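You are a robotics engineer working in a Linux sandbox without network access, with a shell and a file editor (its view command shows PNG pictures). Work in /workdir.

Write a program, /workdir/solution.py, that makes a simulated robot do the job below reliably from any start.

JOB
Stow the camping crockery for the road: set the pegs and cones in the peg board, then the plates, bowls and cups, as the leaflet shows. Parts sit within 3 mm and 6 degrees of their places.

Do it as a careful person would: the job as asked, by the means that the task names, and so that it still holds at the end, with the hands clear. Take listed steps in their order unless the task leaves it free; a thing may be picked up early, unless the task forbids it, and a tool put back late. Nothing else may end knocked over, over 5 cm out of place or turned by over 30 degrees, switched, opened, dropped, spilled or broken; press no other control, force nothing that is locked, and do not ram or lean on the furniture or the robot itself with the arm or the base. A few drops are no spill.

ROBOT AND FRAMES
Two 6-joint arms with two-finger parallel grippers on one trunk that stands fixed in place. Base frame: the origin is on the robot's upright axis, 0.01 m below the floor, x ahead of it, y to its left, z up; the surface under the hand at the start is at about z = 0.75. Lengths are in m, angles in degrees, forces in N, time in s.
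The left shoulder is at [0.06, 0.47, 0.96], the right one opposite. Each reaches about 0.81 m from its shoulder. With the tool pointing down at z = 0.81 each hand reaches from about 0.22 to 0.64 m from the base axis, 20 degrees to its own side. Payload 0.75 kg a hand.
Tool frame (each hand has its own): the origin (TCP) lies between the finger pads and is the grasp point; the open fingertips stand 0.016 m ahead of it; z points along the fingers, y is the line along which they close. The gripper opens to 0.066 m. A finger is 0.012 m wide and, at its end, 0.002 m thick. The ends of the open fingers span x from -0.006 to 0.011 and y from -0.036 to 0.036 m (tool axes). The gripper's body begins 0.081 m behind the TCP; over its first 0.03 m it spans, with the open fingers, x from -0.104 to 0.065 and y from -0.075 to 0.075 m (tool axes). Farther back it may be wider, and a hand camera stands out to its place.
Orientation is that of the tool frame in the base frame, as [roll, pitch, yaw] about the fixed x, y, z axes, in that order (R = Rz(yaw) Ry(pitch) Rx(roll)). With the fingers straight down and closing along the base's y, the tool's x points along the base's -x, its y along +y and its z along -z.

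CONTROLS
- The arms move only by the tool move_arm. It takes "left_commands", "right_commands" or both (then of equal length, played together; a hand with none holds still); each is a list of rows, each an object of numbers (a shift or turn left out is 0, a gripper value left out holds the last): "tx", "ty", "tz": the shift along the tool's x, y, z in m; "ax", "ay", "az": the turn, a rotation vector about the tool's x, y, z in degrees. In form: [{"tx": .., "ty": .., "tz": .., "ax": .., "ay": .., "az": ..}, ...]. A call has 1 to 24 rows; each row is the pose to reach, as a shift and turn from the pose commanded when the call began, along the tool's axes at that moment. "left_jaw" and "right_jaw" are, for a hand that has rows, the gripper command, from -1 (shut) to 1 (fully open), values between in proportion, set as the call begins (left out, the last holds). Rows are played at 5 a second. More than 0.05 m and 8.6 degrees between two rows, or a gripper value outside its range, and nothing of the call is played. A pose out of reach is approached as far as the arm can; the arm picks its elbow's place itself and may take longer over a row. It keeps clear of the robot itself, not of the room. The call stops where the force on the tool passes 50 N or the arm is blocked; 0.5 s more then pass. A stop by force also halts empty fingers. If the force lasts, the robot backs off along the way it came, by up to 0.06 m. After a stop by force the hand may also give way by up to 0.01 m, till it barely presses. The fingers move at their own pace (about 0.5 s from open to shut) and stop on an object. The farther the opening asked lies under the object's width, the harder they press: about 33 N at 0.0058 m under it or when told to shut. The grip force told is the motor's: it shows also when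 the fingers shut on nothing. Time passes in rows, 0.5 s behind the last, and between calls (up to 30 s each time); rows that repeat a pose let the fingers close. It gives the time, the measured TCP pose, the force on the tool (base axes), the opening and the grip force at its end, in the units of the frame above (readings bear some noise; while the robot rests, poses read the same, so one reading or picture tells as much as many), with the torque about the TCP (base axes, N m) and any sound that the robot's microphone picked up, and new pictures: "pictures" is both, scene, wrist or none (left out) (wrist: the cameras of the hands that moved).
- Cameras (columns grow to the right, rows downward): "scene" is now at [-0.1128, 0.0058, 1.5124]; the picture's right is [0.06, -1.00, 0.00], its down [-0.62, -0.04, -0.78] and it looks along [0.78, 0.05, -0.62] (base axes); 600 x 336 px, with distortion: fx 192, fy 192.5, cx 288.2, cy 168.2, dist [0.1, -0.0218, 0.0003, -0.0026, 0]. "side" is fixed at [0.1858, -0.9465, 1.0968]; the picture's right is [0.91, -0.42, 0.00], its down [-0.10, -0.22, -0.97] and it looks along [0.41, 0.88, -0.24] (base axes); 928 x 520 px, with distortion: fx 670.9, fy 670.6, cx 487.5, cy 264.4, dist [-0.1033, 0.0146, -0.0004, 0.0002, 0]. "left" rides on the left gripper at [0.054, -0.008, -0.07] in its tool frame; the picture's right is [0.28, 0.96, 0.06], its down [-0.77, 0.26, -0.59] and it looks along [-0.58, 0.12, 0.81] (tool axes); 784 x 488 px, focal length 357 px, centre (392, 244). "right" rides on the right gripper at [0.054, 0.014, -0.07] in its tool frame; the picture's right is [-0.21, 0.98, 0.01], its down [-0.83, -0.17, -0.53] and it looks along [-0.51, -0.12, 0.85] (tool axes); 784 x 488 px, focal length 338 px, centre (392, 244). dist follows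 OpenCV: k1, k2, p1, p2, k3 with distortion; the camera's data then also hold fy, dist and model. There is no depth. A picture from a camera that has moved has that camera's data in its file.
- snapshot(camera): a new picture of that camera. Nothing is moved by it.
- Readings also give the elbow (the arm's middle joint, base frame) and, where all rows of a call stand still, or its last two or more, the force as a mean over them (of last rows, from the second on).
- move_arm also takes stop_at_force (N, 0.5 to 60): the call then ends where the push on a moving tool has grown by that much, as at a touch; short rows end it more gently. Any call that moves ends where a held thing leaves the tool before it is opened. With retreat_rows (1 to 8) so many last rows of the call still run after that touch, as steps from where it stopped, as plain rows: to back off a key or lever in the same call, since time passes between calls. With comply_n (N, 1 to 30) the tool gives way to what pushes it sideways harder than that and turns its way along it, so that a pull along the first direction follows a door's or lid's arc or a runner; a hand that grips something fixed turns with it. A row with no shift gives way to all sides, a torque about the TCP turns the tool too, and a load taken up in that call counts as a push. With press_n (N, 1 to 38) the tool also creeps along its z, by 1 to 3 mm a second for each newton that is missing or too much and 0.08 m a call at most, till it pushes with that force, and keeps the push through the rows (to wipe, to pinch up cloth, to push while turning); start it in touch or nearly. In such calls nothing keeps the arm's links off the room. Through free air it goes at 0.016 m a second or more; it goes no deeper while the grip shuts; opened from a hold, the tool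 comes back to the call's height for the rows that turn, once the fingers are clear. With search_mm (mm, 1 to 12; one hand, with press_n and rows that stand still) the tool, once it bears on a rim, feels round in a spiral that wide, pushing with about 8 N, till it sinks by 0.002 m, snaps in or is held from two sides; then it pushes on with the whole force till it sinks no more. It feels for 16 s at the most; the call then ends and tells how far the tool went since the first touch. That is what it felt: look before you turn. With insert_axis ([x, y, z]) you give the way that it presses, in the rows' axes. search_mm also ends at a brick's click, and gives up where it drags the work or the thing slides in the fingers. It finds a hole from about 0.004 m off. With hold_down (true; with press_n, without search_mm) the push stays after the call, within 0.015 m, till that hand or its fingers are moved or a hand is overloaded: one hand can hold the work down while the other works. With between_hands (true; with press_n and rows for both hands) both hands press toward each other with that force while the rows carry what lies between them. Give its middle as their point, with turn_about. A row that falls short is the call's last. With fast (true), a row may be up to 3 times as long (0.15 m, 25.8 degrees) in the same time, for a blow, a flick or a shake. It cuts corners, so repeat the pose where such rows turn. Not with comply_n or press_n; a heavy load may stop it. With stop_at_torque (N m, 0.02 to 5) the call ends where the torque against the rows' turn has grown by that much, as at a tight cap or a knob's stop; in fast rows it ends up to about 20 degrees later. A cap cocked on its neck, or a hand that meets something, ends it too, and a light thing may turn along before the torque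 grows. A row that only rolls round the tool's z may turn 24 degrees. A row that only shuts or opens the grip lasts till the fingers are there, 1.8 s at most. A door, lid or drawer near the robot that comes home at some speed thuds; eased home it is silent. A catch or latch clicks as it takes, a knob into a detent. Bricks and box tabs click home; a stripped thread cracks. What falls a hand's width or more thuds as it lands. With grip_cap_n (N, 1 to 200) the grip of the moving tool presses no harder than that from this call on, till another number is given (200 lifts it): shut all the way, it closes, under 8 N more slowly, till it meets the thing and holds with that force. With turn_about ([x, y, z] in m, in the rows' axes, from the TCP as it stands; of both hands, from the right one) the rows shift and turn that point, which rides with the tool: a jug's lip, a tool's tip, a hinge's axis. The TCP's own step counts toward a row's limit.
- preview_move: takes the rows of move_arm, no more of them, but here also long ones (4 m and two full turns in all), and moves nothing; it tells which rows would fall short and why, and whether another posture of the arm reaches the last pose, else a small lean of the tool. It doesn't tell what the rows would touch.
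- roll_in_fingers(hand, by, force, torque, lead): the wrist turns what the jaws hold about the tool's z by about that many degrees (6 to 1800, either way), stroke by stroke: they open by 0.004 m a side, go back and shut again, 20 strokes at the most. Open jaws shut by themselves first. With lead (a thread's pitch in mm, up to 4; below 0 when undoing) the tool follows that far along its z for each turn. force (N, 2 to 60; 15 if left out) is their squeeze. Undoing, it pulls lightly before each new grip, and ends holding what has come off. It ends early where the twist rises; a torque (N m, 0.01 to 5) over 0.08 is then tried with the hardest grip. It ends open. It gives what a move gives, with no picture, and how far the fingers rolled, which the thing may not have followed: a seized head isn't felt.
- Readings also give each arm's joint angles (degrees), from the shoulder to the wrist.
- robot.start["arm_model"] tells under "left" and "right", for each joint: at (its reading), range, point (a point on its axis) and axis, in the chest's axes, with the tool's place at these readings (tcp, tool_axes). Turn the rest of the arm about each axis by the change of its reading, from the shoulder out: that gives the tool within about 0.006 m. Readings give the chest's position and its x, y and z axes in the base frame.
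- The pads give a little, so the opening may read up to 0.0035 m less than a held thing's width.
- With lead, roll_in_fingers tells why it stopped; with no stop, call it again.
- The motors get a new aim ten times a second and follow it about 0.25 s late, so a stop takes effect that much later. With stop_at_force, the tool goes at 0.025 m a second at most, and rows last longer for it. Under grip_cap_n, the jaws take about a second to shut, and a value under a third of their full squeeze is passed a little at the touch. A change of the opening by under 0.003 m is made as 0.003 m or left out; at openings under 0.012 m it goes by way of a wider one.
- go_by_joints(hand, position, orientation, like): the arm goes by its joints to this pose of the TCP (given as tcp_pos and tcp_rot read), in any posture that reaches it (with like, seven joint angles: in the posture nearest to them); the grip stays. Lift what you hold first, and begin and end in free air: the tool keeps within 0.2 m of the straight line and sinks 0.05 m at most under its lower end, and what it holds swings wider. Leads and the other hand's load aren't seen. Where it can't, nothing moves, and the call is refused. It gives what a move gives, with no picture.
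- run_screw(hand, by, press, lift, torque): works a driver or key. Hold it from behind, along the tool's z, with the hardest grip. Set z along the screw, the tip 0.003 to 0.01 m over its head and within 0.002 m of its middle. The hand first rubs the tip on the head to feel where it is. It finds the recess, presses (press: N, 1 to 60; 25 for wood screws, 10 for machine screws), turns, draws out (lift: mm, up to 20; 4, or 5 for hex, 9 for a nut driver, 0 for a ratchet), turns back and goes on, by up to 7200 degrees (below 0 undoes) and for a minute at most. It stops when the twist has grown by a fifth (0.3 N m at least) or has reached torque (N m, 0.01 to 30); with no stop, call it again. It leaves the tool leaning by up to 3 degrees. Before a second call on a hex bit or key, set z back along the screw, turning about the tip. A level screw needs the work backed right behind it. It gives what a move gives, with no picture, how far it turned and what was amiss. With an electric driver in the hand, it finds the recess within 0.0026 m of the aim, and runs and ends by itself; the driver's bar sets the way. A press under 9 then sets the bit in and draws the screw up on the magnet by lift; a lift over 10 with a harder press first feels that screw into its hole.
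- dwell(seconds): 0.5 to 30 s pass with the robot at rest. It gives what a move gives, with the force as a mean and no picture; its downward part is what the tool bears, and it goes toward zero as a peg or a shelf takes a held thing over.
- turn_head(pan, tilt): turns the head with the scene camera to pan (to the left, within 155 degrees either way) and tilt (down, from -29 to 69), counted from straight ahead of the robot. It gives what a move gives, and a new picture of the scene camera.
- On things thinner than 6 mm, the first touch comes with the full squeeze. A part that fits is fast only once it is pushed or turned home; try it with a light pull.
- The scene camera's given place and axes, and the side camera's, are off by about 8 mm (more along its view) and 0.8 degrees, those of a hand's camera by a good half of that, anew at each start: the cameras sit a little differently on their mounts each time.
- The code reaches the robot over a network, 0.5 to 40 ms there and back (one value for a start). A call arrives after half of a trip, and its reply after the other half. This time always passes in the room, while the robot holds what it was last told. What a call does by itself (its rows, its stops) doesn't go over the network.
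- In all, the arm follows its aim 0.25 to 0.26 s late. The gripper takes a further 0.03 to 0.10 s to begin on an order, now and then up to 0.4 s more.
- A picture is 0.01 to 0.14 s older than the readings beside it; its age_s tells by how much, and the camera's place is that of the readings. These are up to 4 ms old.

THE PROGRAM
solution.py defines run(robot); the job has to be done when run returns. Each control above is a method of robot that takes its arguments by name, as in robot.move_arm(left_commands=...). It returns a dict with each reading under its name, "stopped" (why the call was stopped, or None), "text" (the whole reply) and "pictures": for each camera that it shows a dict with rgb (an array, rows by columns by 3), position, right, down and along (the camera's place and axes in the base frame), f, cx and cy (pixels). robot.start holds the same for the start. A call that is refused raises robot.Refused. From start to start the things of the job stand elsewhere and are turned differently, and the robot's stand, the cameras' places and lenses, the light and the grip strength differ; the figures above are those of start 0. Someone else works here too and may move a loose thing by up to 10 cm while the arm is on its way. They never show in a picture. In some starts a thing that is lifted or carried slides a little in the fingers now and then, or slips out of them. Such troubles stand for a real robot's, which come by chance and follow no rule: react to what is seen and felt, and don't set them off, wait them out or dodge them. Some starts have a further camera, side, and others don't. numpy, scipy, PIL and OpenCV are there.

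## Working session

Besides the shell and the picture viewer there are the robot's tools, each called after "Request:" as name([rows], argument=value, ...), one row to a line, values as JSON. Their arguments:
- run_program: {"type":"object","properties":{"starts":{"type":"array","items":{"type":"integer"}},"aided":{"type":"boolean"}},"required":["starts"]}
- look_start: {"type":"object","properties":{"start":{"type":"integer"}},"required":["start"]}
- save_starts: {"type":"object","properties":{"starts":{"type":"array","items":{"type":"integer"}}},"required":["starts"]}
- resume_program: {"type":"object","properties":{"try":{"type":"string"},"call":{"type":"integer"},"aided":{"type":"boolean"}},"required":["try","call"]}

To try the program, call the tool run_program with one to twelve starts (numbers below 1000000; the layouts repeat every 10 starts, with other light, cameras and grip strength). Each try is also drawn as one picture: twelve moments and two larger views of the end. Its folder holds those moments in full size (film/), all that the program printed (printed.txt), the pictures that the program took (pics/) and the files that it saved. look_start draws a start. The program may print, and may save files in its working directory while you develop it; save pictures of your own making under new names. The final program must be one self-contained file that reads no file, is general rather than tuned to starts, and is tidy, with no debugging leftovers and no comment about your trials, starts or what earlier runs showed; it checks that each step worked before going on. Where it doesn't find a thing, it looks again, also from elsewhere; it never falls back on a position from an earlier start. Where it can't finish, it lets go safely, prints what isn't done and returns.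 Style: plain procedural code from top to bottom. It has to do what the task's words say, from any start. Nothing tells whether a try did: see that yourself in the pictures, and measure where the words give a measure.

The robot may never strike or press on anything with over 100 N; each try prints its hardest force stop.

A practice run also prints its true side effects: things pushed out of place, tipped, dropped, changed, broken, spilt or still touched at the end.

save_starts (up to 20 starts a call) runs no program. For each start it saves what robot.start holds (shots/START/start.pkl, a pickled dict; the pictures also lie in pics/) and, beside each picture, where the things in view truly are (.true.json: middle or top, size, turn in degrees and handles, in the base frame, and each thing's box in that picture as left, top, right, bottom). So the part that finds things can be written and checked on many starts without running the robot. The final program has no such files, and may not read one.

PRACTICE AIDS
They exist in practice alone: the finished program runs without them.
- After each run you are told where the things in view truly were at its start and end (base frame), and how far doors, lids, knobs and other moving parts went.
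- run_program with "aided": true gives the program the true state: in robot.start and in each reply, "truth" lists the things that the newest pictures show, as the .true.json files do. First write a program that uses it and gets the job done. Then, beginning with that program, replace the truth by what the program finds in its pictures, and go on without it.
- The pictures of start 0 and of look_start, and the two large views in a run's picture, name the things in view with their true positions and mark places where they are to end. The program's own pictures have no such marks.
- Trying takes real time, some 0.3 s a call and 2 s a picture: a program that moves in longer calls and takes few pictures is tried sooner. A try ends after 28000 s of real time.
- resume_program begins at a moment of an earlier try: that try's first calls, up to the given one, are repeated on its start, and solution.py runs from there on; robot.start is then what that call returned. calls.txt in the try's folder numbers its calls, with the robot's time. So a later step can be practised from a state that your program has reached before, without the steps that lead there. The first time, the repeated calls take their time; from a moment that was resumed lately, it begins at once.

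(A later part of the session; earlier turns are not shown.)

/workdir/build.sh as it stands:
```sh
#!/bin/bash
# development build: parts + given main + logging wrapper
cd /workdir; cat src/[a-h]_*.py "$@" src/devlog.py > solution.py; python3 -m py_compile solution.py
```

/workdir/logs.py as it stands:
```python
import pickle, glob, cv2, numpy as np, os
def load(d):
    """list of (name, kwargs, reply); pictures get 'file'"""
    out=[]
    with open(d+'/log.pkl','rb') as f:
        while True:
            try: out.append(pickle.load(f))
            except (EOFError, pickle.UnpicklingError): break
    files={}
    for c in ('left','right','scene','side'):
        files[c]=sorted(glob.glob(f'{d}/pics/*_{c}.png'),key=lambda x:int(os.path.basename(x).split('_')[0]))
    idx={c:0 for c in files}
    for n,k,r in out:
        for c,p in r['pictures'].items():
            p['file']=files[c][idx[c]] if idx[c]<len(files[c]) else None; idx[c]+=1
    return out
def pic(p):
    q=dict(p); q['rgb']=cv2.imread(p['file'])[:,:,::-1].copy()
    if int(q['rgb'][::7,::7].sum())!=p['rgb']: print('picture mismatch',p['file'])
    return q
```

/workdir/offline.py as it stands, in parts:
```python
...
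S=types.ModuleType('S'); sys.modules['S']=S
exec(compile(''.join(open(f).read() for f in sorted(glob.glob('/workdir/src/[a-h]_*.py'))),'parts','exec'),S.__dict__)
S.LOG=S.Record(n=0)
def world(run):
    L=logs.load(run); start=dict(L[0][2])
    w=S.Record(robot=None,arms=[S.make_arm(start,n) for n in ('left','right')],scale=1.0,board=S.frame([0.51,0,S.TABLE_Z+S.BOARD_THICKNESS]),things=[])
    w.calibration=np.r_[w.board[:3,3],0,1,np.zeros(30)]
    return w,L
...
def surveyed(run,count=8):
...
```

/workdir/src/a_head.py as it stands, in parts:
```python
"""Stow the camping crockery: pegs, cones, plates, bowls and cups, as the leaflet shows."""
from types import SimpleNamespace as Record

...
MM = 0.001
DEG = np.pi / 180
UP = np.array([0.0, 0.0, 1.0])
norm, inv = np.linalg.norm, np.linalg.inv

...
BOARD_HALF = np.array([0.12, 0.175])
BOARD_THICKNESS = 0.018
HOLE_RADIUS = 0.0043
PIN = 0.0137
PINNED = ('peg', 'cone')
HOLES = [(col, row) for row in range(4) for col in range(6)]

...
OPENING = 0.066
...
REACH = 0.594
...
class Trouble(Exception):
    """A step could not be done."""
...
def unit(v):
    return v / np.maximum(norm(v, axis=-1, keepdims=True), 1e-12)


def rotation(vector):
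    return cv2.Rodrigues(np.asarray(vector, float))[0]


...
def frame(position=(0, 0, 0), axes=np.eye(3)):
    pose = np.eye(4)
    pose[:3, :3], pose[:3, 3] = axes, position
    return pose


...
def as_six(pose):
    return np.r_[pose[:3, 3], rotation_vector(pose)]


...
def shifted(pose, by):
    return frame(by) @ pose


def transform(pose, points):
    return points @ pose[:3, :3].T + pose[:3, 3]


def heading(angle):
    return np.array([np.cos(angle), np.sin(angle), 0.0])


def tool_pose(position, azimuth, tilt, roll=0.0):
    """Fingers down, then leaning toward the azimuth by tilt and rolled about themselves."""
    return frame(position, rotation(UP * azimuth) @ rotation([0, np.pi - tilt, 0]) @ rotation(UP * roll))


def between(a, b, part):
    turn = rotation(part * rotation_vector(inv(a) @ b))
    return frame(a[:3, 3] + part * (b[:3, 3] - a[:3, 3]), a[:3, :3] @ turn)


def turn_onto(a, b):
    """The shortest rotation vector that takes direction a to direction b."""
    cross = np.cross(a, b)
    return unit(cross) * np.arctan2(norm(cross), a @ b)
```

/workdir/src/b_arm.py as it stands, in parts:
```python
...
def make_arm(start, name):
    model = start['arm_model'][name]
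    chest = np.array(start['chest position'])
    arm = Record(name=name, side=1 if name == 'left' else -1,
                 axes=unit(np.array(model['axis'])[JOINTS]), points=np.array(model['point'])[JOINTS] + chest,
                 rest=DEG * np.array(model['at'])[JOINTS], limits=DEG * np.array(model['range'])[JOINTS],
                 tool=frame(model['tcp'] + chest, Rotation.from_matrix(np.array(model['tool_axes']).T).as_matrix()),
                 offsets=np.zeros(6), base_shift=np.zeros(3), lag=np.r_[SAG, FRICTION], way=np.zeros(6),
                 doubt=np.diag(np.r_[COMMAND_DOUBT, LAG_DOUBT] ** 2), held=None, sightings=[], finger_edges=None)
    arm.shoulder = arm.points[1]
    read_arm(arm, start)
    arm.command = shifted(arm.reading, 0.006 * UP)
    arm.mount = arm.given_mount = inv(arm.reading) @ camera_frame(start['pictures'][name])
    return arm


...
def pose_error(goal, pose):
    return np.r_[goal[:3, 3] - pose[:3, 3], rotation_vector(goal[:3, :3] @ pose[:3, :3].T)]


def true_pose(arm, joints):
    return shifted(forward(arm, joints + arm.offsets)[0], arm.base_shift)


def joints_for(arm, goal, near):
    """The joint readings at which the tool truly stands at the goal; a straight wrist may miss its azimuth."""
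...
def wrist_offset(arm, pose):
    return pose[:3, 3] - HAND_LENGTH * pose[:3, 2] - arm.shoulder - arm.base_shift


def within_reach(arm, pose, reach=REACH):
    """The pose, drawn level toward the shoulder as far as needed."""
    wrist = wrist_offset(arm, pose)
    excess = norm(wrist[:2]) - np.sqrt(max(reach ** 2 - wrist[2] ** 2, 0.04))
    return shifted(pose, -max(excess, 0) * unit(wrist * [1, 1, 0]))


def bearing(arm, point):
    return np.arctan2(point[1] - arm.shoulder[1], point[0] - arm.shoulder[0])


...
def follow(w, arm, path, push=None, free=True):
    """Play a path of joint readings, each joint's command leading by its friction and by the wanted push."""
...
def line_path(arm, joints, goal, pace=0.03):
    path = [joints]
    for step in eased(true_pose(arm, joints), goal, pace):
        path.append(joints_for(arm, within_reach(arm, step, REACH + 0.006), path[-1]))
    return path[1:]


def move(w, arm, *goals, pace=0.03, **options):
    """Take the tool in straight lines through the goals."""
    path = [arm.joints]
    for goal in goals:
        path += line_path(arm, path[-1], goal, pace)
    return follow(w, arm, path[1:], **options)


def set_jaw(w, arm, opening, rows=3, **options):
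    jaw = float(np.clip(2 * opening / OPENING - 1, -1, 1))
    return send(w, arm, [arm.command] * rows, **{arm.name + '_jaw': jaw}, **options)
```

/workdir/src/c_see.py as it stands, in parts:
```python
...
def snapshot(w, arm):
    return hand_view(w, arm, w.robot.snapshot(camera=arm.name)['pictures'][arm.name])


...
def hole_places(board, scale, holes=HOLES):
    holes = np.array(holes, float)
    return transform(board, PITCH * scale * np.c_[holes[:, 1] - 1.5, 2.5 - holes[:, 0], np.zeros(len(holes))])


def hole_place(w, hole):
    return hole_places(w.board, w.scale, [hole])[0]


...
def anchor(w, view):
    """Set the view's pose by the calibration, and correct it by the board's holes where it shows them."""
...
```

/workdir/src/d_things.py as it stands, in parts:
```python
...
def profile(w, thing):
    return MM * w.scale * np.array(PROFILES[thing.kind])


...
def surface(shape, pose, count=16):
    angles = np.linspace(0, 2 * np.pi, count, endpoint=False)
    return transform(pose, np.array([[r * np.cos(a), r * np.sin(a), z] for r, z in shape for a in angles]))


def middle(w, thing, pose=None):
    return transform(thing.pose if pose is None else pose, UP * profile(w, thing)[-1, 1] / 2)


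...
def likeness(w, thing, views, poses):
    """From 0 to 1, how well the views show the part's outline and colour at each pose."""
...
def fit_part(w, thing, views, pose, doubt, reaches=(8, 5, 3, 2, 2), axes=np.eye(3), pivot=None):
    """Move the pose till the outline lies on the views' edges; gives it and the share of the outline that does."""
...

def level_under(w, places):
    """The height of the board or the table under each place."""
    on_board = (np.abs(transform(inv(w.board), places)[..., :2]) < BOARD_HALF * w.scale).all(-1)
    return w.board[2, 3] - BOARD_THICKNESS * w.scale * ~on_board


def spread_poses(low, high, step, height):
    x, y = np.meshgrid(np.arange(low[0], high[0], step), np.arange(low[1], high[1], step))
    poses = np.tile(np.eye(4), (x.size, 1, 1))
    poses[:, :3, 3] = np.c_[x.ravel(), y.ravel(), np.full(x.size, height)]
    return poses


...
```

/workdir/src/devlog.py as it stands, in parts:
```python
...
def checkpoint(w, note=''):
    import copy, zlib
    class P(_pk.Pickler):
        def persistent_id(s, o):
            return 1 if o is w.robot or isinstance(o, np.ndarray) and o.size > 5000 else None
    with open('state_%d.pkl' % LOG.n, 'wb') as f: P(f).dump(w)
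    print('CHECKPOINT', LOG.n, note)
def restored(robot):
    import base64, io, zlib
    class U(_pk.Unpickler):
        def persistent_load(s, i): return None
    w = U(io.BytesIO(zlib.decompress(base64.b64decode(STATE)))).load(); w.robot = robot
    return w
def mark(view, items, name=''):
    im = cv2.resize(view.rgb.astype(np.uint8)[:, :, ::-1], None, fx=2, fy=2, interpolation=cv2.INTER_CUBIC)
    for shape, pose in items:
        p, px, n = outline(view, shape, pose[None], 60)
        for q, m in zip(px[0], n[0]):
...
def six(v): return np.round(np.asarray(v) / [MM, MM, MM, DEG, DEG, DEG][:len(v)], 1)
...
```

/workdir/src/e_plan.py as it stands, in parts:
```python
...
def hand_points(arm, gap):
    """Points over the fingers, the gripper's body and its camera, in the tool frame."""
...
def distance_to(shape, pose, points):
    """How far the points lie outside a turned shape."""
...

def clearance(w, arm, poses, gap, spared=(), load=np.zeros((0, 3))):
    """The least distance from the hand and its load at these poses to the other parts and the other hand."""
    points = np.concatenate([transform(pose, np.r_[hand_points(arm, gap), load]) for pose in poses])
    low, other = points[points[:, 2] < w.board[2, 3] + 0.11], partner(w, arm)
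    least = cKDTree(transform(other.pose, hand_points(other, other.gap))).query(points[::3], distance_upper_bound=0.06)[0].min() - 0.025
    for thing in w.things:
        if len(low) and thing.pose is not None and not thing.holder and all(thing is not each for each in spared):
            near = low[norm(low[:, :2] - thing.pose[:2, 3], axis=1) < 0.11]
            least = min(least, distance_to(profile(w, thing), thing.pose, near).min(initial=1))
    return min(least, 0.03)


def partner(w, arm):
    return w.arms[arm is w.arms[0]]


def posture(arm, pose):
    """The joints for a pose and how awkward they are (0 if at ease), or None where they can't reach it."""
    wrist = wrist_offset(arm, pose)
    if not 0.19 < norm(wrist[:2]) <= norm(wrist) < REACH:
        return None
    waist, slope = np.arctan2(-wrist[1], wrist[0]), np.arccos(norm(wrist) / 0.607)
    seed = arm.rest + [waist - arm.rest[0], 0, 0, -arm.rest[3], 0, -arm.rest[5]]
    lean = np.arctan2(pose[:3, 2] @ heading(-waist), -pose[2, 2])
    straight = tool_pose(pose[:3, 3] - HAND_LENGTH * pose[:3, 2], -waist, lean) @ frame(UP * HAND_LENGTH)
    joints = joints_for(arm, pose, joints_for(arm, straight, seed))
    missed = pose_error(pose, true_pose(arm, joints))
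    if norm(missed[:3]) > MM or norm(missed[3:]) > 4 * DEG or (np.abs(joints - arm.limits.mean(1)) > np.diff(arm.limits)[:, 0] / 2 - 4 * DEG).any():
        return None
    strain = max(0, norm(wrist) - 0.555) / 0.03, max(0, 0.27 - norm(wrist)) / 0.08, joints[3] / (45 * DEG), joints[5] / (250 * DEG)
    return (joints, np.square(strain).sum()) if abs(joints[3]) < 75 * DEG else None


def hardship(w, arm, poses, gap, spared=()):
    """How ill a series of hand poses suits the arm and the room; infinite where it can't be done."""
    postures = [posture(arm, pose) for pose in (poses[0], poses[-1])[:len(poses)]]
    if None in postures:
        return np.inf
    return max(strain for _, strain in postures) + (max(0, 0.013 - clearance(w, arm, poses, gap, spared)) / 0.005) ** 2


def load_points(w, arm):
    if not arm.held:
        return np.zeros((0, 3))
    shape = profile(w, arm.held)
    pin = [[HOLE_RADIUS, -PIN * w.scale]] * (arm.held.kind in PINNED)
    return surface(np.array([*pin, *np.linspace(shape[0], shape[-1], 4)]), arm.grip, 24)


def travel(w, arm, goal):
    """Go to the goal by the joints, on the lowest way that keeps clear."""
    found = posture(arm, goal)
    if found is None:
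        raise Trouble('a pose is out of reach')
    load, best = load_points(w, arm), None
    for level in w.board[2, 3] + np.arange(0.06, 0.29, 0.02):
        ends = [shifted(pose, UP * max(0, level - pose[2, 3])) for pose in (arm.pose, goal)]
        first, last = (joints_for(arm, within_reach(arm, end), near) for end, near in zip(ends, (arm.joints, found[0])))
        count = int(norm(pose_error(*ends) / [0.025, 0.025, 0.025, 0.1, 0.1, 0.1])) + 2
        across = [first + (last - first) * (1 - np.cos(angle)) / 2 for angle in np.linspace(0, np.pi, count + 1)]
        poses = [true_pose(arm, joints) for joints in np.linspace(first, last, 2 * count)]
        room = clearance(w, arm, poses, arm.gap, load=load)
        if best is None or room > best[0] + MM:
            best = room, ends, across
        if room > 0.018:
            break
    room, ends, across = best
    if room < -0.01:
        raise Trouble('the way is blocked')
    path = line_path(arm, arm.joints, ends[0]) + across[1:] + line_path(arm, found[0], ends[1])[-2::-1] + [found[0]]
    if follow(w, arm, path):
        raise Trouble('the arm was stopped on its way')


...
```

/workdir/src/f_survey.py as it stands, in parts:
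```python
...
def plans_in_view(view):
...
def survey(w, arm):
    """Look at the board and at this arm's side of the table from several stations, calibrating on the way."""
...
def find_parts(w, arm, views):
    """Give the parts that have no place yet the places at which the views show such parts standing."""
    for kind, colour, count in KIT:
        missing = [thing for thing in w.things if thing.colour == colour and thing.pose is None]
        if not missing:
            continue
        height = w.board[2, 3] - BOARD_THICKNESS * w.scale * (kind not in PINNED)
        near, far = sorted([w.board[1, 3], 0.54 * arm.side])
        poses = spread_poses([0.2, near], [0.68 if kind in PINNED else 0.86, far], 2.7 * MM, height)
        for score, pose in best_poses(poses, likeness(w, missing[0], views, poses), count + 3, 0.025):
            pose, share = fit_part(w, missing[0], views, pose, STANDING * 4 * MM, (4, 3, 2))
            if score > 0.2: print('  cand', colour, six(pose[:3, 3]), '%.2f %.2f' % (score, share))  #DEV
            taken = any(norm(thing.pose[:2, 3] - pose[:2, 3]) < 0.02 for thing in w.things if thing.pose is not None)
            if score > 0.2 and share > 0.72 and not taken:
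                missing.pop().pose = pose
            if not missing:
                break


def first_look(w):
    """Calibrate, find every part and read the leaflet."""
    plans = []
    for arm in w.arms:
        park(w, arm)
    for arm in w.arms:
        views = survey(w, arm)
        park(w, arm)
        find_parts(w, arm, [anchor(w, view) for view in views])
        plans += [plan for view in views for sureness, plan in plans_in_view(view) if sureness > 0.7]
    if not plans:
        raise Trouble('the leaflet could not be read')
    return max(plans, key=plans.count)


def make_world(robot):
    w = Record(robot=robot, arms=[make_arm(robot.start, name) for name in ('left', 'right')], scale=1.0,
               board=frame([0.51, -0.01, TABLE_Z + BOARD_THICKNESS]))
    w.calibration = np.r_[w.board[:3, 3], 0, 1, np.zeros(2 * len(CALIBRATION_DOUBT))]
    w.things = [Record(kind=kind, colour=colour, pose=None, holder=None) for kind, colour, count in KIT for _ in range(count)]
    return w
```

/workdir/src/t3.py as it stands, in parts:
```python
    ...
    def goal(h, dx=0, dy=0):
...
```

View /workdir/v/a.png

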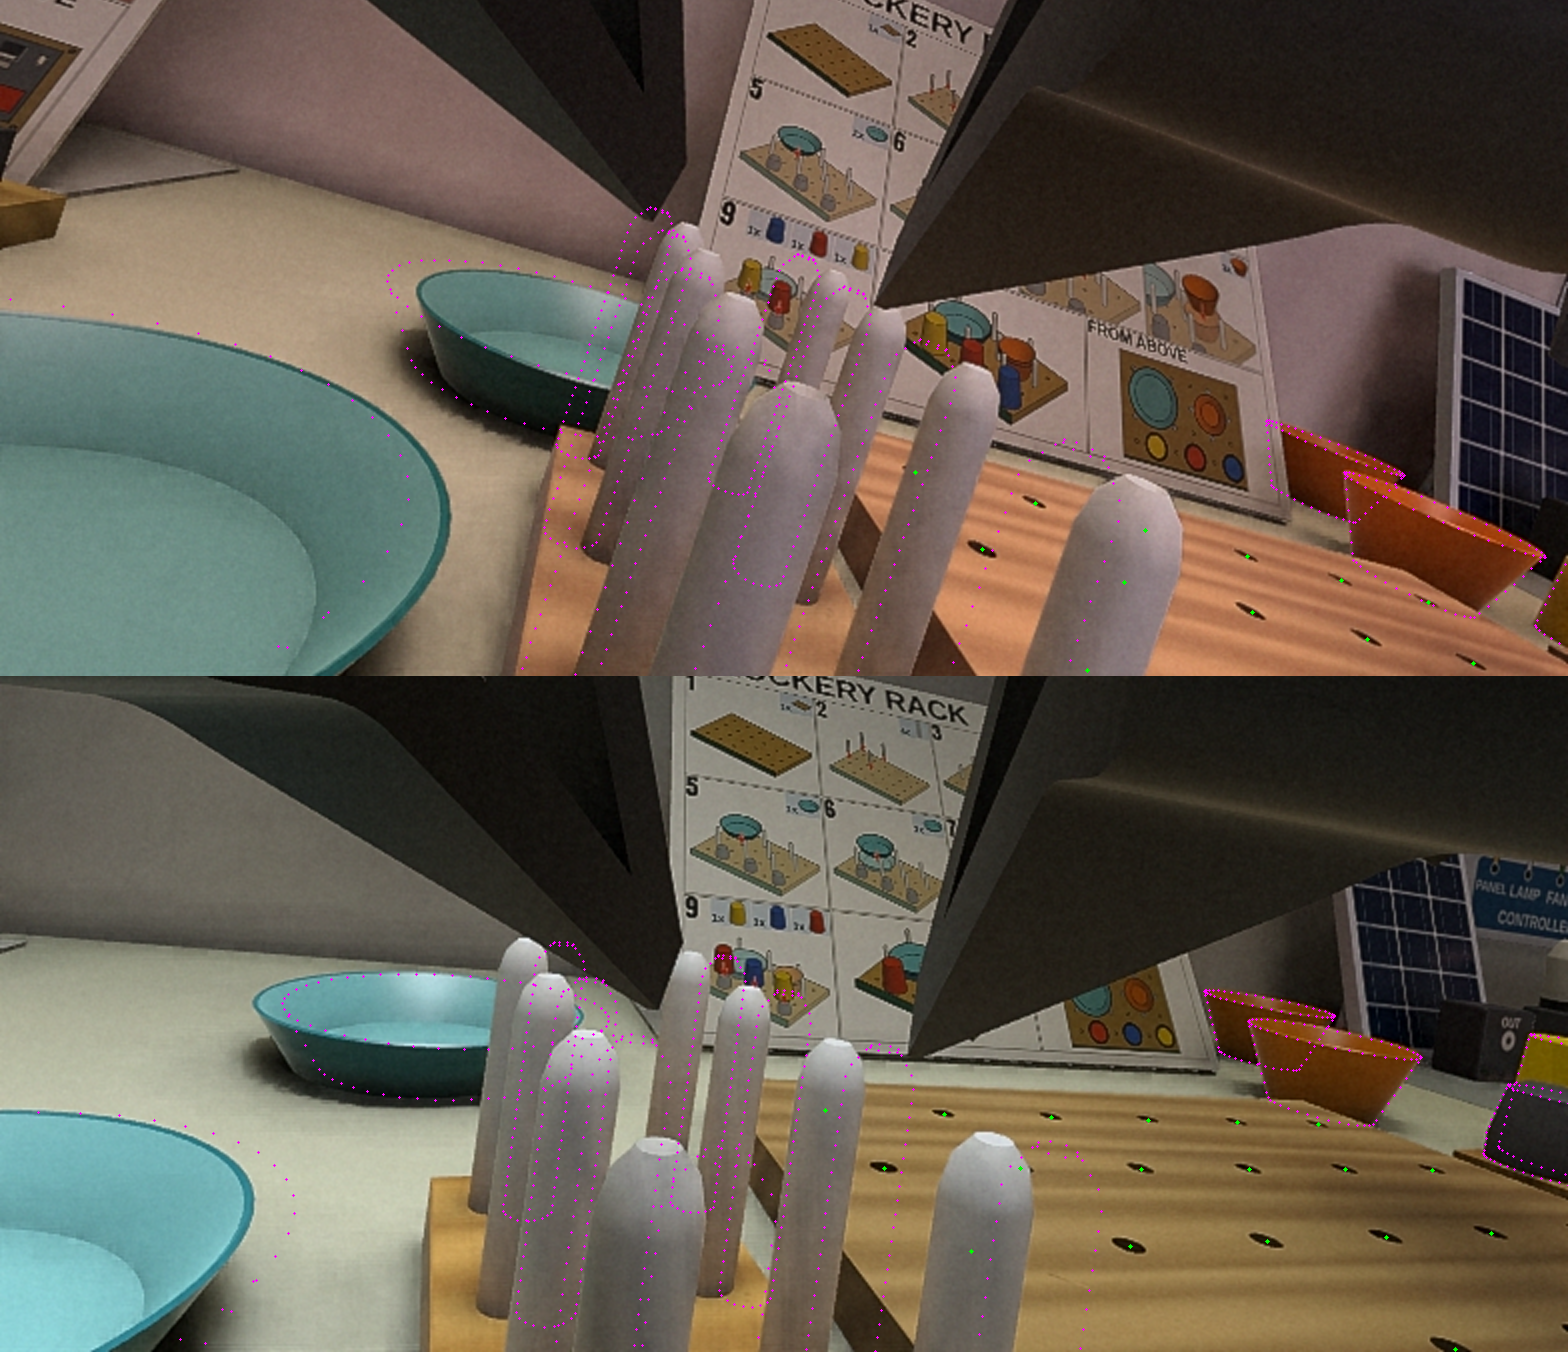

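```bash
cd /workdir && python3 - <<'EOF'
s=open('src/e_plan.py').read()
a=s.index("def clearance")
s=s[:a]+'''def partner(w, arm):
    return w.arms[arm is w.arms[0]]


def swept_points(arm, poses, gap, load=np.zeros((0, 3))):
    points = np.r_[hand_points(arm, gap), load]
    return np.concatenate([transform(pose, points) for pose in poses])


def gap_between(points, others):
    return cKDTree(others).query(points, distance_upper_bound=0.06)[0].min()


def gap_to_parts(w, points, spared=()):
    low, least = points[points[:, 2] < w.board[2, 3] + 0.13], 0.03
    for thing in w.things:
        if thing.pose is not None and not thing.holder and all(thing is not each for each in spared):
            shape = profile(w, thing)
            near = low[norm(low - middle(w, thing), axis=1) < norm(shape.max(0) * [1, 0.5]) + least]
            if len(near):
                least = min(least, distance_to(shape, thing.pose, near).min())
    return least


def posture(arm, pose):
    """The joints for a pose, and how awkward they are: 0 at ease, infinite out of reach."""
    wrist = wrist_offset(arm, pose)
    if not 0.19 < norm(wrist[:2]) <= norm(wrist) < REACH:
        return None, np.inf
    azimuth, rise, bend = np.arctan2(wrist[1], wrist[0]), np.arcsin(wrist[2] / norm(wrist)), np.arccos(norm(wrist) / 0.606)
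    turn = (tool_pose(wrist, azimuth, np.pi / 2 + rise - bend)[:3, :3].T @ pose[:3, :3])
    twist = np.arctan(turn[1, 2] * turn[0, 2] / (turn[0, 2] ** 2 + 1e-3 * (abs(turn[1, 2]) < 0.03) + 1e-9))
    turn = rotation(-UP * twist) @ turn
    joints = np.array([-azimuth, 78.7 * DEG - rise - bend, 11.3 * DEG + 2 * bend, -twist,
                       np.arctan2(turn[0, 2], turn[2, 2]), -np.arctan2(turn[1, 0], turn[1, 1])]) - arm.offsets
    if (np.abs(joints - arm.limits.mean(1)) > np.diff(arm.limits)[:, 0] / 2 - 4 * DEG).any() or abs(twist) > 75 * DEG:
        return None, np.inf
    strain = max(0, norm(wrist) - 0.555) / 0.03, max(0, 0.27 - norm(wrist)) / 0.08, twist / (45 * DEG), joints[5] / (250 * DEG)
    return joints, np.square(strain).sum()


def crowding(w, arm, poses, gap, spared=()):
    """0 where the hand keeps well clear of the parts and the table at these poses, 7 where it touches."""
    points = swept_points(arm, poses, gap)
    fingertips = np.tile(hand_points(arm, gap)[:, 2] > -0.02, len(poses))
    room = min(gap_to_parts(w, points, spared), (points[:, 2] + 0.011 * fingertips - level_under(w, points)).min())
    return (max(0, 0.013 - room) / 0.005) ** 2


def cheapest(options, further_cost):
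    """The (cost, option) pair that costs least once the further cost is added."""
    best = np.inf, None
    for cost, option in sorted(options, key=first_of):
        if cost < best[0]:
            best = min(best, (cost + further_cost(option), option), key=first_of)
    return best


def load_points(w, arm):
    if not arm.held:
        return np.zeros((0, 3))
    shape = profile(w, arm.held)
    underside = [[HOLE_RADIUS, -PIN * w.scale]] if arm.held.kind in PINNED else np.outer([0.3, 0.65], shape[0])
    return surface(np.r_[underside, np.linspace(shape[0], shape[-1], 4)], arm.grip, 24)


def travel(w, arm, goal):
    """Go to the goal by the joints, on the lowest way that keeps clear; the other hand makes room if it must."""
    other, seed = partner(w, arm), posture(arm, goal)[0]
    if seed is None:
        raise Trouble('a place is out of reach')
    final, load = joints_for(arm, goal, seed), load_points(w, arm)
    for level in w.board[2, 3] + np.arange(0.05, 0.27, 0.015):
        ends = [shifted(pose, UP * max(0, level - pose[2, 3])) for pose in (arm.pose, goal)]
        first, last = (joints_for(arm, within_reach(arm, end), near) for end, near in zip(ends, (arm.joints, final)))
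        count = int(norm(pose_error(*ends) / np.repeat([0.03, 0.11], 3))) + 2
        points = swept_points(arm, [true_pose(arm, joints) for joints in np.linspace(first, last, 3 * count)], arm.gap, load)
        if gap_to_parts(w, points) > 0.014 and points[:, 2].min() > w.board[2, 3] + 0.016:
            break
    if gap_between(points, swept_points(other, [other.pose], other.gap)) < 0.03:
        back = other.pose[:3, 3] - 0.12 * heading(bearing(other, other.pose[:3, 3])) + 0.02 * UP
        if move(w, other, frame(back, other.pose[:3, :3])) or norm(wrist_offset(other, other.pose)) < 0.15:
            raise Trouble('the other hand is in the way')
        return travel(w, arm, goal)
    across = [first + (last - first) * (1 - np.cos(angle)) / 2 for angle in np.linspace(0, np.pi, count + 1)[1:]]
    if follow(w, arm, line_path(arm, arm.joints, ends[0]) + across + line_path(arm, last, goal)):
        raise Trouble('the arm was stopped on its way')


def park(w, arm):
    travel(w, arm, tool_pose([0.32, 0.47 * arm.side, 1.03], 0, 0))


def look_at(w, arm, point, distance=0.27, tilt=22, turn=0, avoid=None):
    """Aim the hand's camera at a point, from where nothing stands between them and clear of the points to avoid."""
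    def hindrance(pose):
        sight = np.linspace(point, (pose @ arm.mount)[:3, 3], 50)
        gaps = [distance_to(profile(w, thing), thing.pose, sight) for thing in w.things if thing.pose is not None and not thing.holder]
        near = gap_between(swept_points(arm, [pose], OPENING), avoid) < 0.045
        return sum(3 * (gap.min() < 0.012 < gap[0]) for gap in gaps) + 50 * near + crowding(w, arm, [pose], OPENING)

    other, options = partner(w, arm), []
    avoid = swept_points(other, [other.pose], OPENING) if avoid is None else avoid
    for swing, lean, far in product(range(-60, 61, 12), range(-20, 50, 8), distance + np.array([0, 0.04, 0.09, 0.16])):
        pose = tool_pose(point, bearing(arm, point) + swing * DEG, lean * DEG)
        pose = shifted(pose, point - transform(pose @ arm.mount, far * unit(np.array([0, -0.2, 1]))))
        if pose[2, 3] > w.board[2, 3] + 0.1:
            options.append((((swing - turn) / 30) ** 2 + ((lean - tilt) / 20) ** 2 + (far - distance) / 0.06 + posture(arm, pose)[1], pose))
    cost, pose = cheapest(options, hindrance)
    if cost > 50:
        raise Trouble('a place cannot be seen')
    if arm.gap < 0.06 and not arm.held:
        set_jaw(w, arm, OPENING, 1)
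    if norm(pose_error(pose, arm.pose) * [1, 1, 1, 0.2, 0.2, 0.2]) > 0.015:
        travel(w, arm, pose)
'''
open('src/e_plan.py','w').write(s)

s=open('src/a_head.py').read()
s=s.replace("from types import","from itertools import product\nfrom operator import itemgetter\nfrom types import")
s=s.replace("norm, inv = np.linalg.norm, np.linalg.inv","norm, inv, first_of = np.linalg.norm, np.linalg.inv, itemgetter(0)")
s=s.replace("PINNED = ('peg', 'cone')","PINNED = ('peg', 'cone')\nDISHES = ('plate', 'bowl')")
open('src/a_head.py','w').write(s)

s=open('src/b_arm.py').read()
s=s.replace("    return np.arctan2(point[1] - arm.shoulder[1], point[0] - arm.shoulder[0])","    return np.arctan2(*(point - arm.shoulder - arm.base_shift)[1::-1])")
open('src/b_arm.py','w').write(s)

s=open('src/d_things.py').read()
a=s.index("def level_under"); b=s.index("def spread_poses")
s=s[:a]+'''def level_under(w, places):
    """The height of the table, or of the board or holder on it, under each place."""
    on_wood = np.any([(np.abs(transform(inv(pose), places)[..., :2]) < half).all(-1) for pose, half in
                      [(w.board, BOARD_HALF * w.scale)] + w.holders], axis=0)
    return w.board[2, 3] - BOARD_THICKNESS * w.scale * ~on_wood


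'''+s[b:]
open('src/d_things.py','w').write(s)

s=open('src/f_survey.py').read()
a=s.index("def first_look"); b=s.index("def make_world")
s=s[:a]+'''def first_look(w):
    """Calibrate, find the parts and their holders, and read the leaflet."""
    views = []
    park(w, w.arms[1])
    for arm in w.arms:
        views += survey(w, arm)
        park(w, arm)
    for arm in w.arms:
        find_parts(w, arm, [anchor(w, view) for view in views if view.arm is arm])
    for kind in PINNED:
        places = [thing.pose[:2, 3] for thing in w.things if thing.kind == kind and thing.pose is not None]
        if places:
            centre, size, angle = cv2.minAreaRect(np.float32(places))
            w.holders.append((frame([*centre, 0], rotation(UP * angle * DEG)), np.array(size) / 2 + 0.024 * w.scale))
    plans = [plan for view in views for sureness, plan in plans_in_view(view) if sureness > 0.7]
    if not plans:
        raise Trouble('the leaflet could not be read')
    return max(plans, key=plans.count)


'''+s[b:]
s=s.replace("scale=1.0,\n","scale=1.0, holders=[],\n").replace("pose=None, holder=None)","pose=None, holder=None, place=None)")
open('src/f_survey.py','w').write(s)
EOF
cat > src/g_handle.py <<'EOF'


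# ---------------------------------------------------------------- choosing grips

PAD = np.array([0.0035, 0, 0.006])
JAW_OPENING = {'peg': 0.028, 'cone': OPENING, 'plate': 0.018, 'bowl': 0.02, 'cup': OPENING}
SQUEEZE = {'peg': 200, 'cone': 200, 'plate': 200, 'bowl': 200, 'cup': 16}
BACK_OFF = frame([0, 0, -0.045])


def grips(w, thing):
    """Ways to hold a part: a cost, and the tool's pose in the part's frame before and after the fingers shut."""
    shape = profile(w, thing)
    if thing.kind in DISHES:
        wall = unit(shape[1] - shape[0])
        radius, height = shape[1] - 0.005 * wall - [1.2 * MM, 0]
        on_rim = {(extra, roll): tool_pose([-radius, 0, height], 0, np.arctan2(*wall) + extra * DEG, roll * DEG) @ frame(-PAD)
                  for extra in (-8, 0, 8, 16, 24) for roll in (-90, 90)}
        return [((extra / 14) ** 2, pose, on_rim[0, roll]) for (extra, roll), pose in on_rim.items()]
    height = {'peg': 0.047 * w.scale, 'cone': 0.016, 'cup': shape[-1, 1] - 0.015}[thing.kind]
    across = {tilt: tool_pose(UP * height, 0, tilt * DEG) @ frame(-PAD) for tilt in range(-66, 73, 6)}
    return [(((tilt - 15) / 45) ** 2, pose, pose) for tilt, pose in across.items()]


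def best_side(w, arm, thing, pose, grip):
    """From which side of the part, standing or lying at this pose, the hand best holds it: (cost, tool pose)."""
    axis, options = pose[:3, 2], []
    upright = abs(axis[2]) > 0.9 or thing.kind in DISHES
    level = unit(np.cross(axis, heading(bearing(arm, pose[:3, 3])) if upright else UP))
    facing = frame(pose[:3, 3], np.c_[np.cross(level, axis), level, axis])
    for turn in range(-126, 127, 7) if upright else (0, 180):
        tool = facing @ frame(axes=rotation(UP * turn * DEG)) @ grip
        options.append((posture(arm, tool)[1] if tool[2, 2] < -0.25 else np.inf, tool))
    stack = [each for each in w.things if each is thing or each.pose is not None and norm(each.pose[:2, 3] - pose[:2, 3]) < 0.01]
    return cheapest(options, lambda tool: posture(arm, tool @ BACK_OFF)[1] / 4 + crowding(
        w, arm, [between(tool, tool @ BACK_OFF, part) for part in (0, 0.3, 0.6, 1)], JAW_OPENING[thing.kind], stack))


def plan_carry(w, thing, source, target):
    """The best way to take a part from one pose to another in one grip: its cost, the arm and the tool's two poses."""
    best = Record(cost=12, arm=None)
    for arm, (cost, loose, shut) in product(w.arms, sorted(grips(w, thing), key=first_of)):
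        if max(norm((pose[:3, 3] - arm.shoulder)[:2]) for pose in (source, target)) < 0.86 and cost < best.cost:
            put_cost, put = best_side(w, arm, thing, target, shut)
            if cost + put_cost < best.cost:
                take_cost, take = best_side(w, arm, thing, source, loose)
                if cost + put_cost + take_cost < best.cost:
                    best = Record(cost=cost + put_cost + take_cost, arm=arm, thing=thing, target=target,
                                  take=take, held=take @ inv(loose) @ shut, put=put)
    return best


def plan_step(w, things, target):
    """The next carry that brings one of the parts to the target, or to a spare hole from which another grip does."""
    direct = min((plan_carry(w, thing, thing.pose, target) for thing in things), key=lambda carry: carry.cost)
    best = direct.cost if direct.arm else np.inf, direct
    for spare in hole_places(w.board, w.scale, [(2, 0), (3, 0), (1, 0), (4, 0)]) if things[0].kind in PINNED else []:
        if best[0] > 5 and gap_to_parts(w, spare[None] + 0.01 * UP) > 0.029:
            onward = plan_carry(w, things[0], frame(spare), target)
            for thing in things if onward.arm else []:
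                carry = plan_carry(w, thing, thing.pose, frame(spare))
                if carry.arm:
                    best = min(best, (2.5 + max(carry.cost, onward.cost), carry), key=first_of)
    if not best[1].arm:
        raise Trouble('no grip takes it to its place')
    return best[1]


# ---------------------------------------------------------------- taking and putting

LOOSE = np.array([3 * MM] * 3 + [4 * DEG] * 3)
IN_FINGERS = np.array([4 * MM, MM, 4 * MM, 3 * DEG, 8 * DEG, 3 * DEG])


def offset_from(pose, target):
    """How far a part lies beside its target and above it, and by what angle it leans."""
    return norm(pose[:2, 3] - target[:2, 3]), pose[2, 3] - target[2, 3], norm(turn_onto(pose[:3, 2], target[:3, 2]))


def settle(w, arm, goal, point, tolerance):
    """Correct the tool's pose until a point that rides with it stands within tolerance over its goal."""
    for _ in range(4):
        miss = transform(arm.pose, point) - transform(goal, point)
        print('   settle', six(miss))  #DEV
        if norm(miss * [1, 1, 0.4]) < tolerance:
            return
        if move(w, arm, goal, pace=0.008):
            raise Trouble('the arm was stopped')


def take(w, carry):
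    """Pick the part up, after checking that it still is where it was seen."""
    arm, thing = carry.arm, carry.thing
    set_jaw(w, arm, JAW_OPENING[thing.kind], 1, grip_cap_n=SQUEEZE[thing.kind])
    travel(w, arm, carry.take @ BACK_OFF)
    views = [snapshot(w, arm)]
    pose, share = fit_part(w, thing, views, thing.pose, LOOSE * [0.6, 0.6, 0.6, 0.1, 0.1, 0.1], (12, 8, 5, 3, 2))
    print('  before grip', LOG.n, six(pose_error(pose, thing.pose)), '%.2f %.2f' % (share, likeness(w, thing, views, pose[None])[0])); mark(views[0], [(profile(w, thing), pose)])  #DEV
    if share < 0.6:
        raise Trouble('it is not where it was')
    shift = pose[:3, 3] - thing.pose[:3, 3]
    thing.pose, goal = shifted(thing.pose, shift), shifted(carry.take, shift)
    if move(w, arm, goal, pace=0.015):
        raise Trouble('the fingers met something')
    settle(w, arm, goal, PAD, 1.5 * MM)
    grip = inv(carry.held) @ carry.take @ inv(arm.pose) @ thing.pose
    set_jaw(w, arm, 0, 5)
    print('  shut', LOG.n, six([arm.gap]), arm.squeeze, six(pose_error(arm.pose, goal)))  #DEV
    grip[1, 3] = (inv(shifted(carry.held, shift)) @ thing.pose)[1, 3]
    if thing.kind not in DISHES and arm.gap < profile(w, thing)[0, 0]:
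        raise Trouble('the fingers shut on nothing')
    arm.held, arm.grip, thing.holder = thing, grip, arm
    if move(w, arm, shifted(arm.pose, 0.025 * UP), pace=0.005, free=False):
        raise Trouble('it could not be lifted')


def see_held(w, arm):
    """Measure with both cameras how the part lies in the fingers."""
    thing, views = arm.held, [snapshot(w, arm), anchor(w, snapshot(w, partner(w, arm)))]
    pad = transform(arm.pose, PAD)
    pose, share = fit_part(w, thing, views, thing.pose, IN_FINGERS, (12, 8, 5, 3, 2, 2), arm.pose[:3, :3].T, pad)
    print('  held', LOG.n, six(as_six(frame(-PAD) @ inv(arm.pose) @ pose @ inv(arm.grip) @ frame(PAD))), '%.2f %.2f' % (share, likeness(w, thing, views, pose[None])[0]), views[1].fix); [mark(v, [(profile(w, thing), pose)]) for v in views]  #DEV
    thing.pose, arm.grip = pose, inv(arm.pose) @ pose


def tool_over(arm, near, target, height):
    """The tool's pose, turned least from near, that holds the part upright at a height over the target."""
    tool = frame(axes=rotation(turn_onto((near @ arm.grip)[:3, 2], target[:3, 2]))) @ near
    return shifted(tool, target[:3, 3] + UP * height - (tool @ arm.grip)[:3, 3])


# Heights over its place at which a part arrives, is lined up, and is checked on its way down.
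DESCENTS = {'peg': (30, 17, 11, 5, -2.5), 'cone': (30, 17, 11, 5, -2.5), 'plate': (90, 54, 35, 18, 8, 0),
            'bowl': (90, 34, 18, 8, 0), 'cup': (60, 4, -1)}


def lower(w, arm, carry):
    """Let the part down into its place, aiming anew at each step; tells whether it got there."""
    thing, target = carry.thing, carry.target
    nested = target[2, 3] > w.board[2, 3] + MM
    heights = np.maximum(MM * w.scale * np.array(DESCENTS[thing.kind][1:]), 0.01 if nested else -1)
    lead = transform(arm.grip, UP * (-PIN * w.scale if thing.kind in PINNED else 0))
    settle(w, arm, tool_over(arm, carry.put, target, heights[0]), lead, 0.9 * MM)
    for height in heights[1:]:
        for _ in range(3):
            if move(w, arm, tool_over(arm, carry.put, target, height), pace=0.003, free=False):
                raise Trouble('the arm was stopped')
            print('   down', six([height]), six(transform(arm.pose, lead) - target[:3, 3]), six(offset_from(thing.pose, target)[1:2]), arm.force)  #DEV
            if offset_from(thing.pose, target)[1] < max(height, -0.7 * MM) + 1.5 * MM:
                break
        else:
            return False
    return True


def put(w, carry):
    arm, thing = carry.arm, carry.thing
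    above = tool_over(arm, carry.put, carry.target, MM * DESCENTS[thing.kind][0])
    travel(w, arm, within_reach(arm, above, REACH - MM))
    for _ in range(5):
        see_held(w, arm)
        if offset_from(thing.pose, carry.target)[1] < MM or lower(w, arm, carry):
            break
    else:
        raise Trouble('it does not go into its place')
    arm.held = thing.holder = None
    set_jaw(w, arm, 0.012 if thing.kind in DISHES else JAW_OPENING[thing.kind], 3)
    move(w, arm, arm.pose @ BACK_OFF, pace=0.012)
    views = [anchor(w, snapshot(w, each)) for each in w.arms]
    thing.pose, share = fit_part(w, thing, views, carry.target, LOOSE, (12, 8, 5, 3, 2, 2))
    print('  put', LOG.n, six(thing.pose[:3, 3] - carry.target[:3, 3]), 'lean %.1f' % (offset_from(thing.pose, carry.target)[2] / DEG), '%.2f %.2f' % (share, likeness(w, thing, views, thing.pose[None])[0])); [mark(v, [(profile(w, thing), thing.pose)]) for v in views]  #DEV


def carry_out(w, carry):
    way = [shifted(carry.put, UP * height) for height in (0, 0.04, 0.08, 0.12)] + [carry.take, carry.take @ BACK_OFF]
    take(w, carry)
    look_at(w, partner(w, carry.arm), carry.target[:3, 3] + 0.03 * UP, avoid=swept_points(carry.arm, way, OPENING))
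    put(w, carry)


NESTING = {'plate': 0.005, 'bowl': 0.0065}


def places_in_order(w, plan):
    """Each part's colour and pose, in the leaflet's order of steps; within a step, far from the nearer arm first."""
    cups = {plan[colour]: colour for colour in ('red', 'yellow', 'blue')}
    steps = [[('white', np.add(plan['teal'], step), 0) for step in ((1, 1), (1, -1), (-1, 1), (-1, -1))],
             [('white', np.add(plan['orange'], step), 0) for step in ((0, 1), (0, -1), (1, 0), (-1, 0))],
             [('grey', hole, 0) for hole in cups],
             [('teal', plan['teal'], lift) for lift in (0, NESTING['plate'])],
             [('orange', plan['orange'], lift) for lift in (0, NESTING['bowl'])],
             [(colour, hole, 0) for hole, colour in cups.items()]]
    places = []
    for step in steps:
        step = [Record(colour=colour, hole=tuple(map(int, hole)), pose=frame(hole_place(w, hole) + UP * lift * w.scale)) for colour, hole, lift in step]
        shoulder = w.arms[int(np.mean([place.hole[0] for place in step]) > 2.5)].shoulder
        places += sorted(step, key=lambda place: -norm((place.pose[:3, 3] - shoulder)[:2]))
    return places


def fill(w, place):
    for _ in range(6):
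        things = [thing for thing in w.things if thing.colour == place.colour and not thing.place and thing.pose is not None]
        t0 = _tm.process_time()  #DEV
        carry = plan_step(w, things, place.pose)
        print('CARRY', LOG.n, place.colour, place.hole, carry.arm.name, 'direct' if carry.target is place.pose else 'relay', 'cost %.1f' % carry.cost, 'from', six(carry.thing.pose[:3, 3]), 'tilt %.0f' % (np.arccos(-carry.take[2, 2]) / DEG), 'cpu %.1f' % (_tm.process_time() - t0))  #DEV
        carry_out(w, carry)
        if carry.target is place.pose:
            carry.thing.place = place
            return
EOF
cat > src/t4.py <<'EOF'


def run(robot):
    if 'STATE' in globals():
        w = restored(robot)
    else:
        w = make_world(robot)
        plan = first_look(w)
        print(plan, [t.colour for t in w.things if t.pose is None])
        print('board', w.calibration[:5] * [1000, 1000, 1000, 1 / DEG, 100], 'cost', w.fit.cost, len(w.fit.fun))
        w.places = places_in_order(w, plan)
    for place in w.places:
        if not any(t.place is place for t in w.things):
            checkpoint(w, place.colour)
            fill(w, place)
    for arm in w.arms: park(w, arm)
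EOF
cat > dry.py <<'EOF'
# plan a whole job on surveyed layouts without the robot
from offline import *
import io, contextlib, time
def layout(run):
    f='v/lay_%s.pkl'%os.path.basename(run)
    if os.path.exists(f): return pickle.load(open(f,'rb'))
    with contextlib.redirect_stdout(io.StringIO()):
        w,L,V=surveyed(run); w.holders=[]
        w.things=[S.Record(kind=k,colour=c,pose=None,holder=None,place=None) for k,c,n in S.KIT for _ in range(n)]
        for arm in w.arms: S.find_parts(w,arm,[S.anchor(w,v) for v in V[arm.name][:8]]); arm.sightings=[]
    pickle.dump(w,open(f,'wb')); return w
def dry(w):
    plan={'teal':(1,2),'orange':(4,2),'blue':(5,0),'red':(3,0),'yellow':(1,0)}
    o=[]; t=time.time()
    for place in S.places_in_order(w,plan):
        for _ in range(3):
            try: c=S.plan_step(w,[t for t in w.things if t.colour==place.colour and not t.place],place.pose)
            except S.Trouble: o.append('FAIL%s%s'%(place.colour,place.hole)); th=[t for t in w.things if t.colour==place.colour and not t.place][0]; th.pose=place.pose; th.place=place; break
            j=S.posture(c.arm,c.put)[0]; e=S.pose_error(S.true_pose(c.arm,j),c.put)
            assert abs(e[:3]).max()<.015 and abs(e[3:]).max()<.05,e
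            c.thing.pose=c.target; o.append('%s%s%s:%.1f/%d'%(place.colour[0],'%d%d'%place.hole if c.target is place.pose else '..',c.arm.name[0].upper(),c.cost,np.degrees(np.arccos(-c.take[2,2]))+.5))
            if c.target is place.pose: c.thing.place=place; break
    print(*o,'%.0fs'%(time.time()-t))
if __name__=='__main__':
    for run in sys.argv[1:]: dry(layout(run))
EOF
python3 dry.py runs/008_start{1,2,7,9}
```

```text
Traceback (most recent call last):
  File "/workdir/dry.py", line 25, in <module>
    for run in sys.argv[1:]: dry(layout(run))
                                 ~~~~~~^^^^^
  File "/workdir/dry.py", line 10, in layout
    for arm in w.arms: S.find_parts(w,arm,[S.anchor(w,v) for v in V[arm.name][:8]]); arm.sightings=[]
                       ~~~~~~~~~~~~^^^^^^^^^^^^^^^^^^^^^^^^^^^^^^^^^^^^^^^^^^^^^^^^
  File "parts", line 935, in find_parts
NameError: name 'six' is not defined
```

```bash
cd /workdir && sed -i 's/^S.LOG=S.Record(n=0)/S.LOG=S.Record(n=0); S.six=lambda v: np.round(np.asarray(v) \/ [S.MM, S.MM, S.MM, S.DEG, S.DEG, S.DEG][:len(v)], 1); S.mark=lambda *a: None/' offline.py && python3 dry.py runs/008_start{1,2,7,9}
```

```text
Traceback (most recent call last):
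  File "/workdir/dry.py", line 25, in <module>
    for run in sys.argv[1:]: dry(layout(run))
                             ~~~^^^^^^^^^^^^^
  File "/workdir/dry.py", line 20, in dry
    assert abs(e[:3]).max()<.015 and abs(e[3:]).max()<.05,e
           ^^^^^^^^^^^^^^^^^^^^^^^^^^^^^^^^^^^^^^^^^^^^^^
AssertionError: [-0.   -0.64  0.    0.   -0.   -1.1 ]
```

```bash
cd /workdir && python3 - <<'EOF'
import pickle,numpy as np
s=pickle.load(open('shots/0/start.pkl','rb'))
for k in ('at','axis','range'): print(k,np.array(s['arm_model']['right'][k]).tolist())
s=open('src/e_plan.py').read()
a=s.index("    joints = np.array([-azimuth"); b=s.index("    if (np.abs(joints")
s=s[:a]+'''    joints = np.array([azimuth, 78.7 * DEG - rise - bend, 11.3 * DEG + 2 * bend, twist,
                       np.arctan2(turn[0, 2], turn[2, 2]), np.arctan2(turn[1, 0], turn[1, 1])])
    joints = joints * [-arm.side, 1, 1, -arm.side, 1, -arm.side] - arm.offsets
'''+s[b:]
open('src/e_plan.py','w').write(s)
EOF
python3 dry.py runs/008_start{1,2,7,9}
```

```text
at [51.02, 11.41, 0.0, 84.33, 0.12, 85.27, 50.77]
axis [[0.0, 0.0, 1.0], [-0.7774, 0.629, 0.0], [0.0, 0.0, 0.0], [-0.7774, 0.629, 0.0], [0.6258, 0.7735, -0.1], [-0.7773, 0.6292, 0.0021], [-0.0127, -0.0123, -0.9998]]
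range [[-175.0, 175.0], [-104.0, 70.0], [0.0, 0.0], [2.0, 178.0], [-175.0, 175.0], [-105.0, 126.0], [-175.0, 175.0]]
w23L:1.0/54 w03L:0.2/36 w21L:0.1/30 w01L:0.0/18 w..L:0.0/18 w43R:0.0/18 w32L:2.1/42 w..L:0.0/18 w52R:0.0/12 w41L:1.1/48 g10R:0.1/24 g30R:0.0/12 g50R:0.0/12 t12L:0.8/31 t12L:0.8/31 o42R:0.3/20 o42R:0.9/28 y10R:0.0/24 r30R:0.0/18 b50R:0.0/12 11s
w23R:0.8/54 w03L:0.3/30 w21L:0.1/30 w01L:0.0/18 w43R:1.6/66 w32L:4.1/48 w..L:0.0/18 w52R:0.0/18 w41L:1.1/48 g10R:0.1/24 g30R:0.0/12 g50R:0.0/12 t12L:0.8/31 t12L:1.0/31 o42R:0.3/20 o42R:0.3/20 y10R:0.1/24 r30R:0.0/18 b50R:0.0/18 10s
w23L:0.9/48 w03L:0.2/30 w21L:0.0/24 w01L:0.0/18 w..L:0.0/18 w43R:0.1/24 w32L:1.2/42 w..L:0.0/18 w52R:0.0/18 w41L:0.7/48 g10R:0.4/30 g30R:0.0/12 g50R:0.0/12 t12L:0.9/31 t12L:0.9/31 o42R:0.3/20 o42R:1.4/28 y10R:0.1/30 r30R:0.0/18 b50R:0.0/12 11s
w23R:0.6/48 w03L:0.8/42 w21L:0.4/42 w01L:0.0/24 w..L:0.1/30 w43R:0.0/18 w..L:0.1/30 w32R:0.0/18 w..L:0.1/30 w52R:0.0/12 w..L:0.1/30 w41R:0.0/12 g10R:0.1/24 g30R:0.0/12 g50R:0.1/6 t12L:1.1/31 t12L:1.3/31 o42R:0.3/20 o42R:1.4/28 y10R:0.0/24 r30R:0.0/18 b50R:0.0/12 13s
```

```bash
cd /workdir && ./build.sh src/t4.py
```

```text
(no output)
```

Request:
run_program(starts=[1,2,7,9])

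```text
start 1: the program crashed; ended at 289 s after 181 calls; force stops 0; side effects: the hand isn't clear of crock peg6; picture: runs/011_start1/film.png
truly, at the start (base frame, m): 
truly, at the end (base frame, m): 
Traceback (most recent call last):
  File "solution.py", line 1244, in run
    try: _run(LOG)
         ~~~~^^^^^
  File "solution.py", line 1194, in run
    fill(w, place)
    ~~~~^^^^^^^^^^
  File "solution.py", line 1176, in fill
    carry_out(w, carry)
    ~~~~~~~~~^^^^^^^^^^
  File "solution.py", line 1145, in carry_out
    take(w, carry)
    ~~~~^^^^^^^^^^
  File "solution.py", line 1069, in take
    raise Trouble('it is not where it was')
<run_path>.Trouble: it is not where it was

start 2: the program crashed; ended at 522 s after 346 calls; force stops 0; side effects: none; picture: runs/011_start2/film.png
truly, at the start (base frame, m): 
truly, at the end (base frame, m): 
Traceback (most recent call last):
  File "solution.py", line 1244, in run
    try: _run(LOG)
         ~~~~^^^^^
  File "solution.py", line 1194, in run
    fill(w, place)
    ~~~~^^^^^^^^^^
  File "solution.py", line 1176, in fill
    carry_out(w, carry)
    ~~~~~~~~~^^^^^^^^^^
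  File "solution.py", line 1145, in carry_out
    take(w, carry)
    ~~~~^^^^^^^^^^
  File "solution.py", line 1069, in take
    raise Trouble('it is not where it was')
<run_path>.Trouble: it is not where it was

start 7: the program crashed; ended at 143 s after 92 calls; force stops 0; side effects: crock peg0 is still touched; picture: runs/011_start7/film.png
truly, at the start (base frame, m): 
truly, at the end (base frame, m): 
Traceback (most recent call last):
  File "solution.py", line 1244, in run
    try: _run(LOG)
         ~~~~^^^^^
  File "solution.py", line 1194, in run
    fill(w, place)
    ~~~~^^^^^^^^^^
  File "solution.py", line 1176, in fill
    carry_out(w, carry)
    ~~~~~~~~~^^^^^^^^^^
  File "solution.py", line 1147, in carry_out
    put(w, carry)
    ~~~^^^^^^^^^^
  File "solution.py", line 1134, in put
    raise Trouble('it does not go into its place')
<run_path>.Trouble: it does not go into its place

start 9: the program crashed; ended at 221 s after 124 calls; force stops 0; side effects: crock peg3 is still touched; picture: runs/011_start9/film.png
truly, at the start (base frame, m): 
truly, at the end (base frame, m): 
Traceback (most recent call last):
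  File "solution.py", line 1244, in run
    try: _run(LOG)
         ~~~~^^^^^
  File "solution.py", line 1194, in run
    fill(w, place)
    ~~~~^^^^^^^^^^
  File "solution.py", line 1176, in fill
    carry_out(w, carry)
    ~~~~~~~~~^^^^^^^^^^
  File "solution.py", line 1146, in carry_out
    look_at(w, partner(w, carry.arm), carry.target[:3, 3] + 0.03 * UP, avoid=swept_points(carry.arm, way, OPENING))
    ~~~~~~~^^^^^^^^^^^^^^^^^^^^^^^^^^^^^^^^^^^^^^^^^^^^^^^^^^^^^^^^^^^^^^^^^^^^^^^^^^^^^^^^^^^^^^^^^^^^^^^^^^^^^^^^
  File "solution.py", line 858, in look_at
    raise Trouble('a place cannot be seen')
<run_path>.Trouble: a place cannot be seen
```

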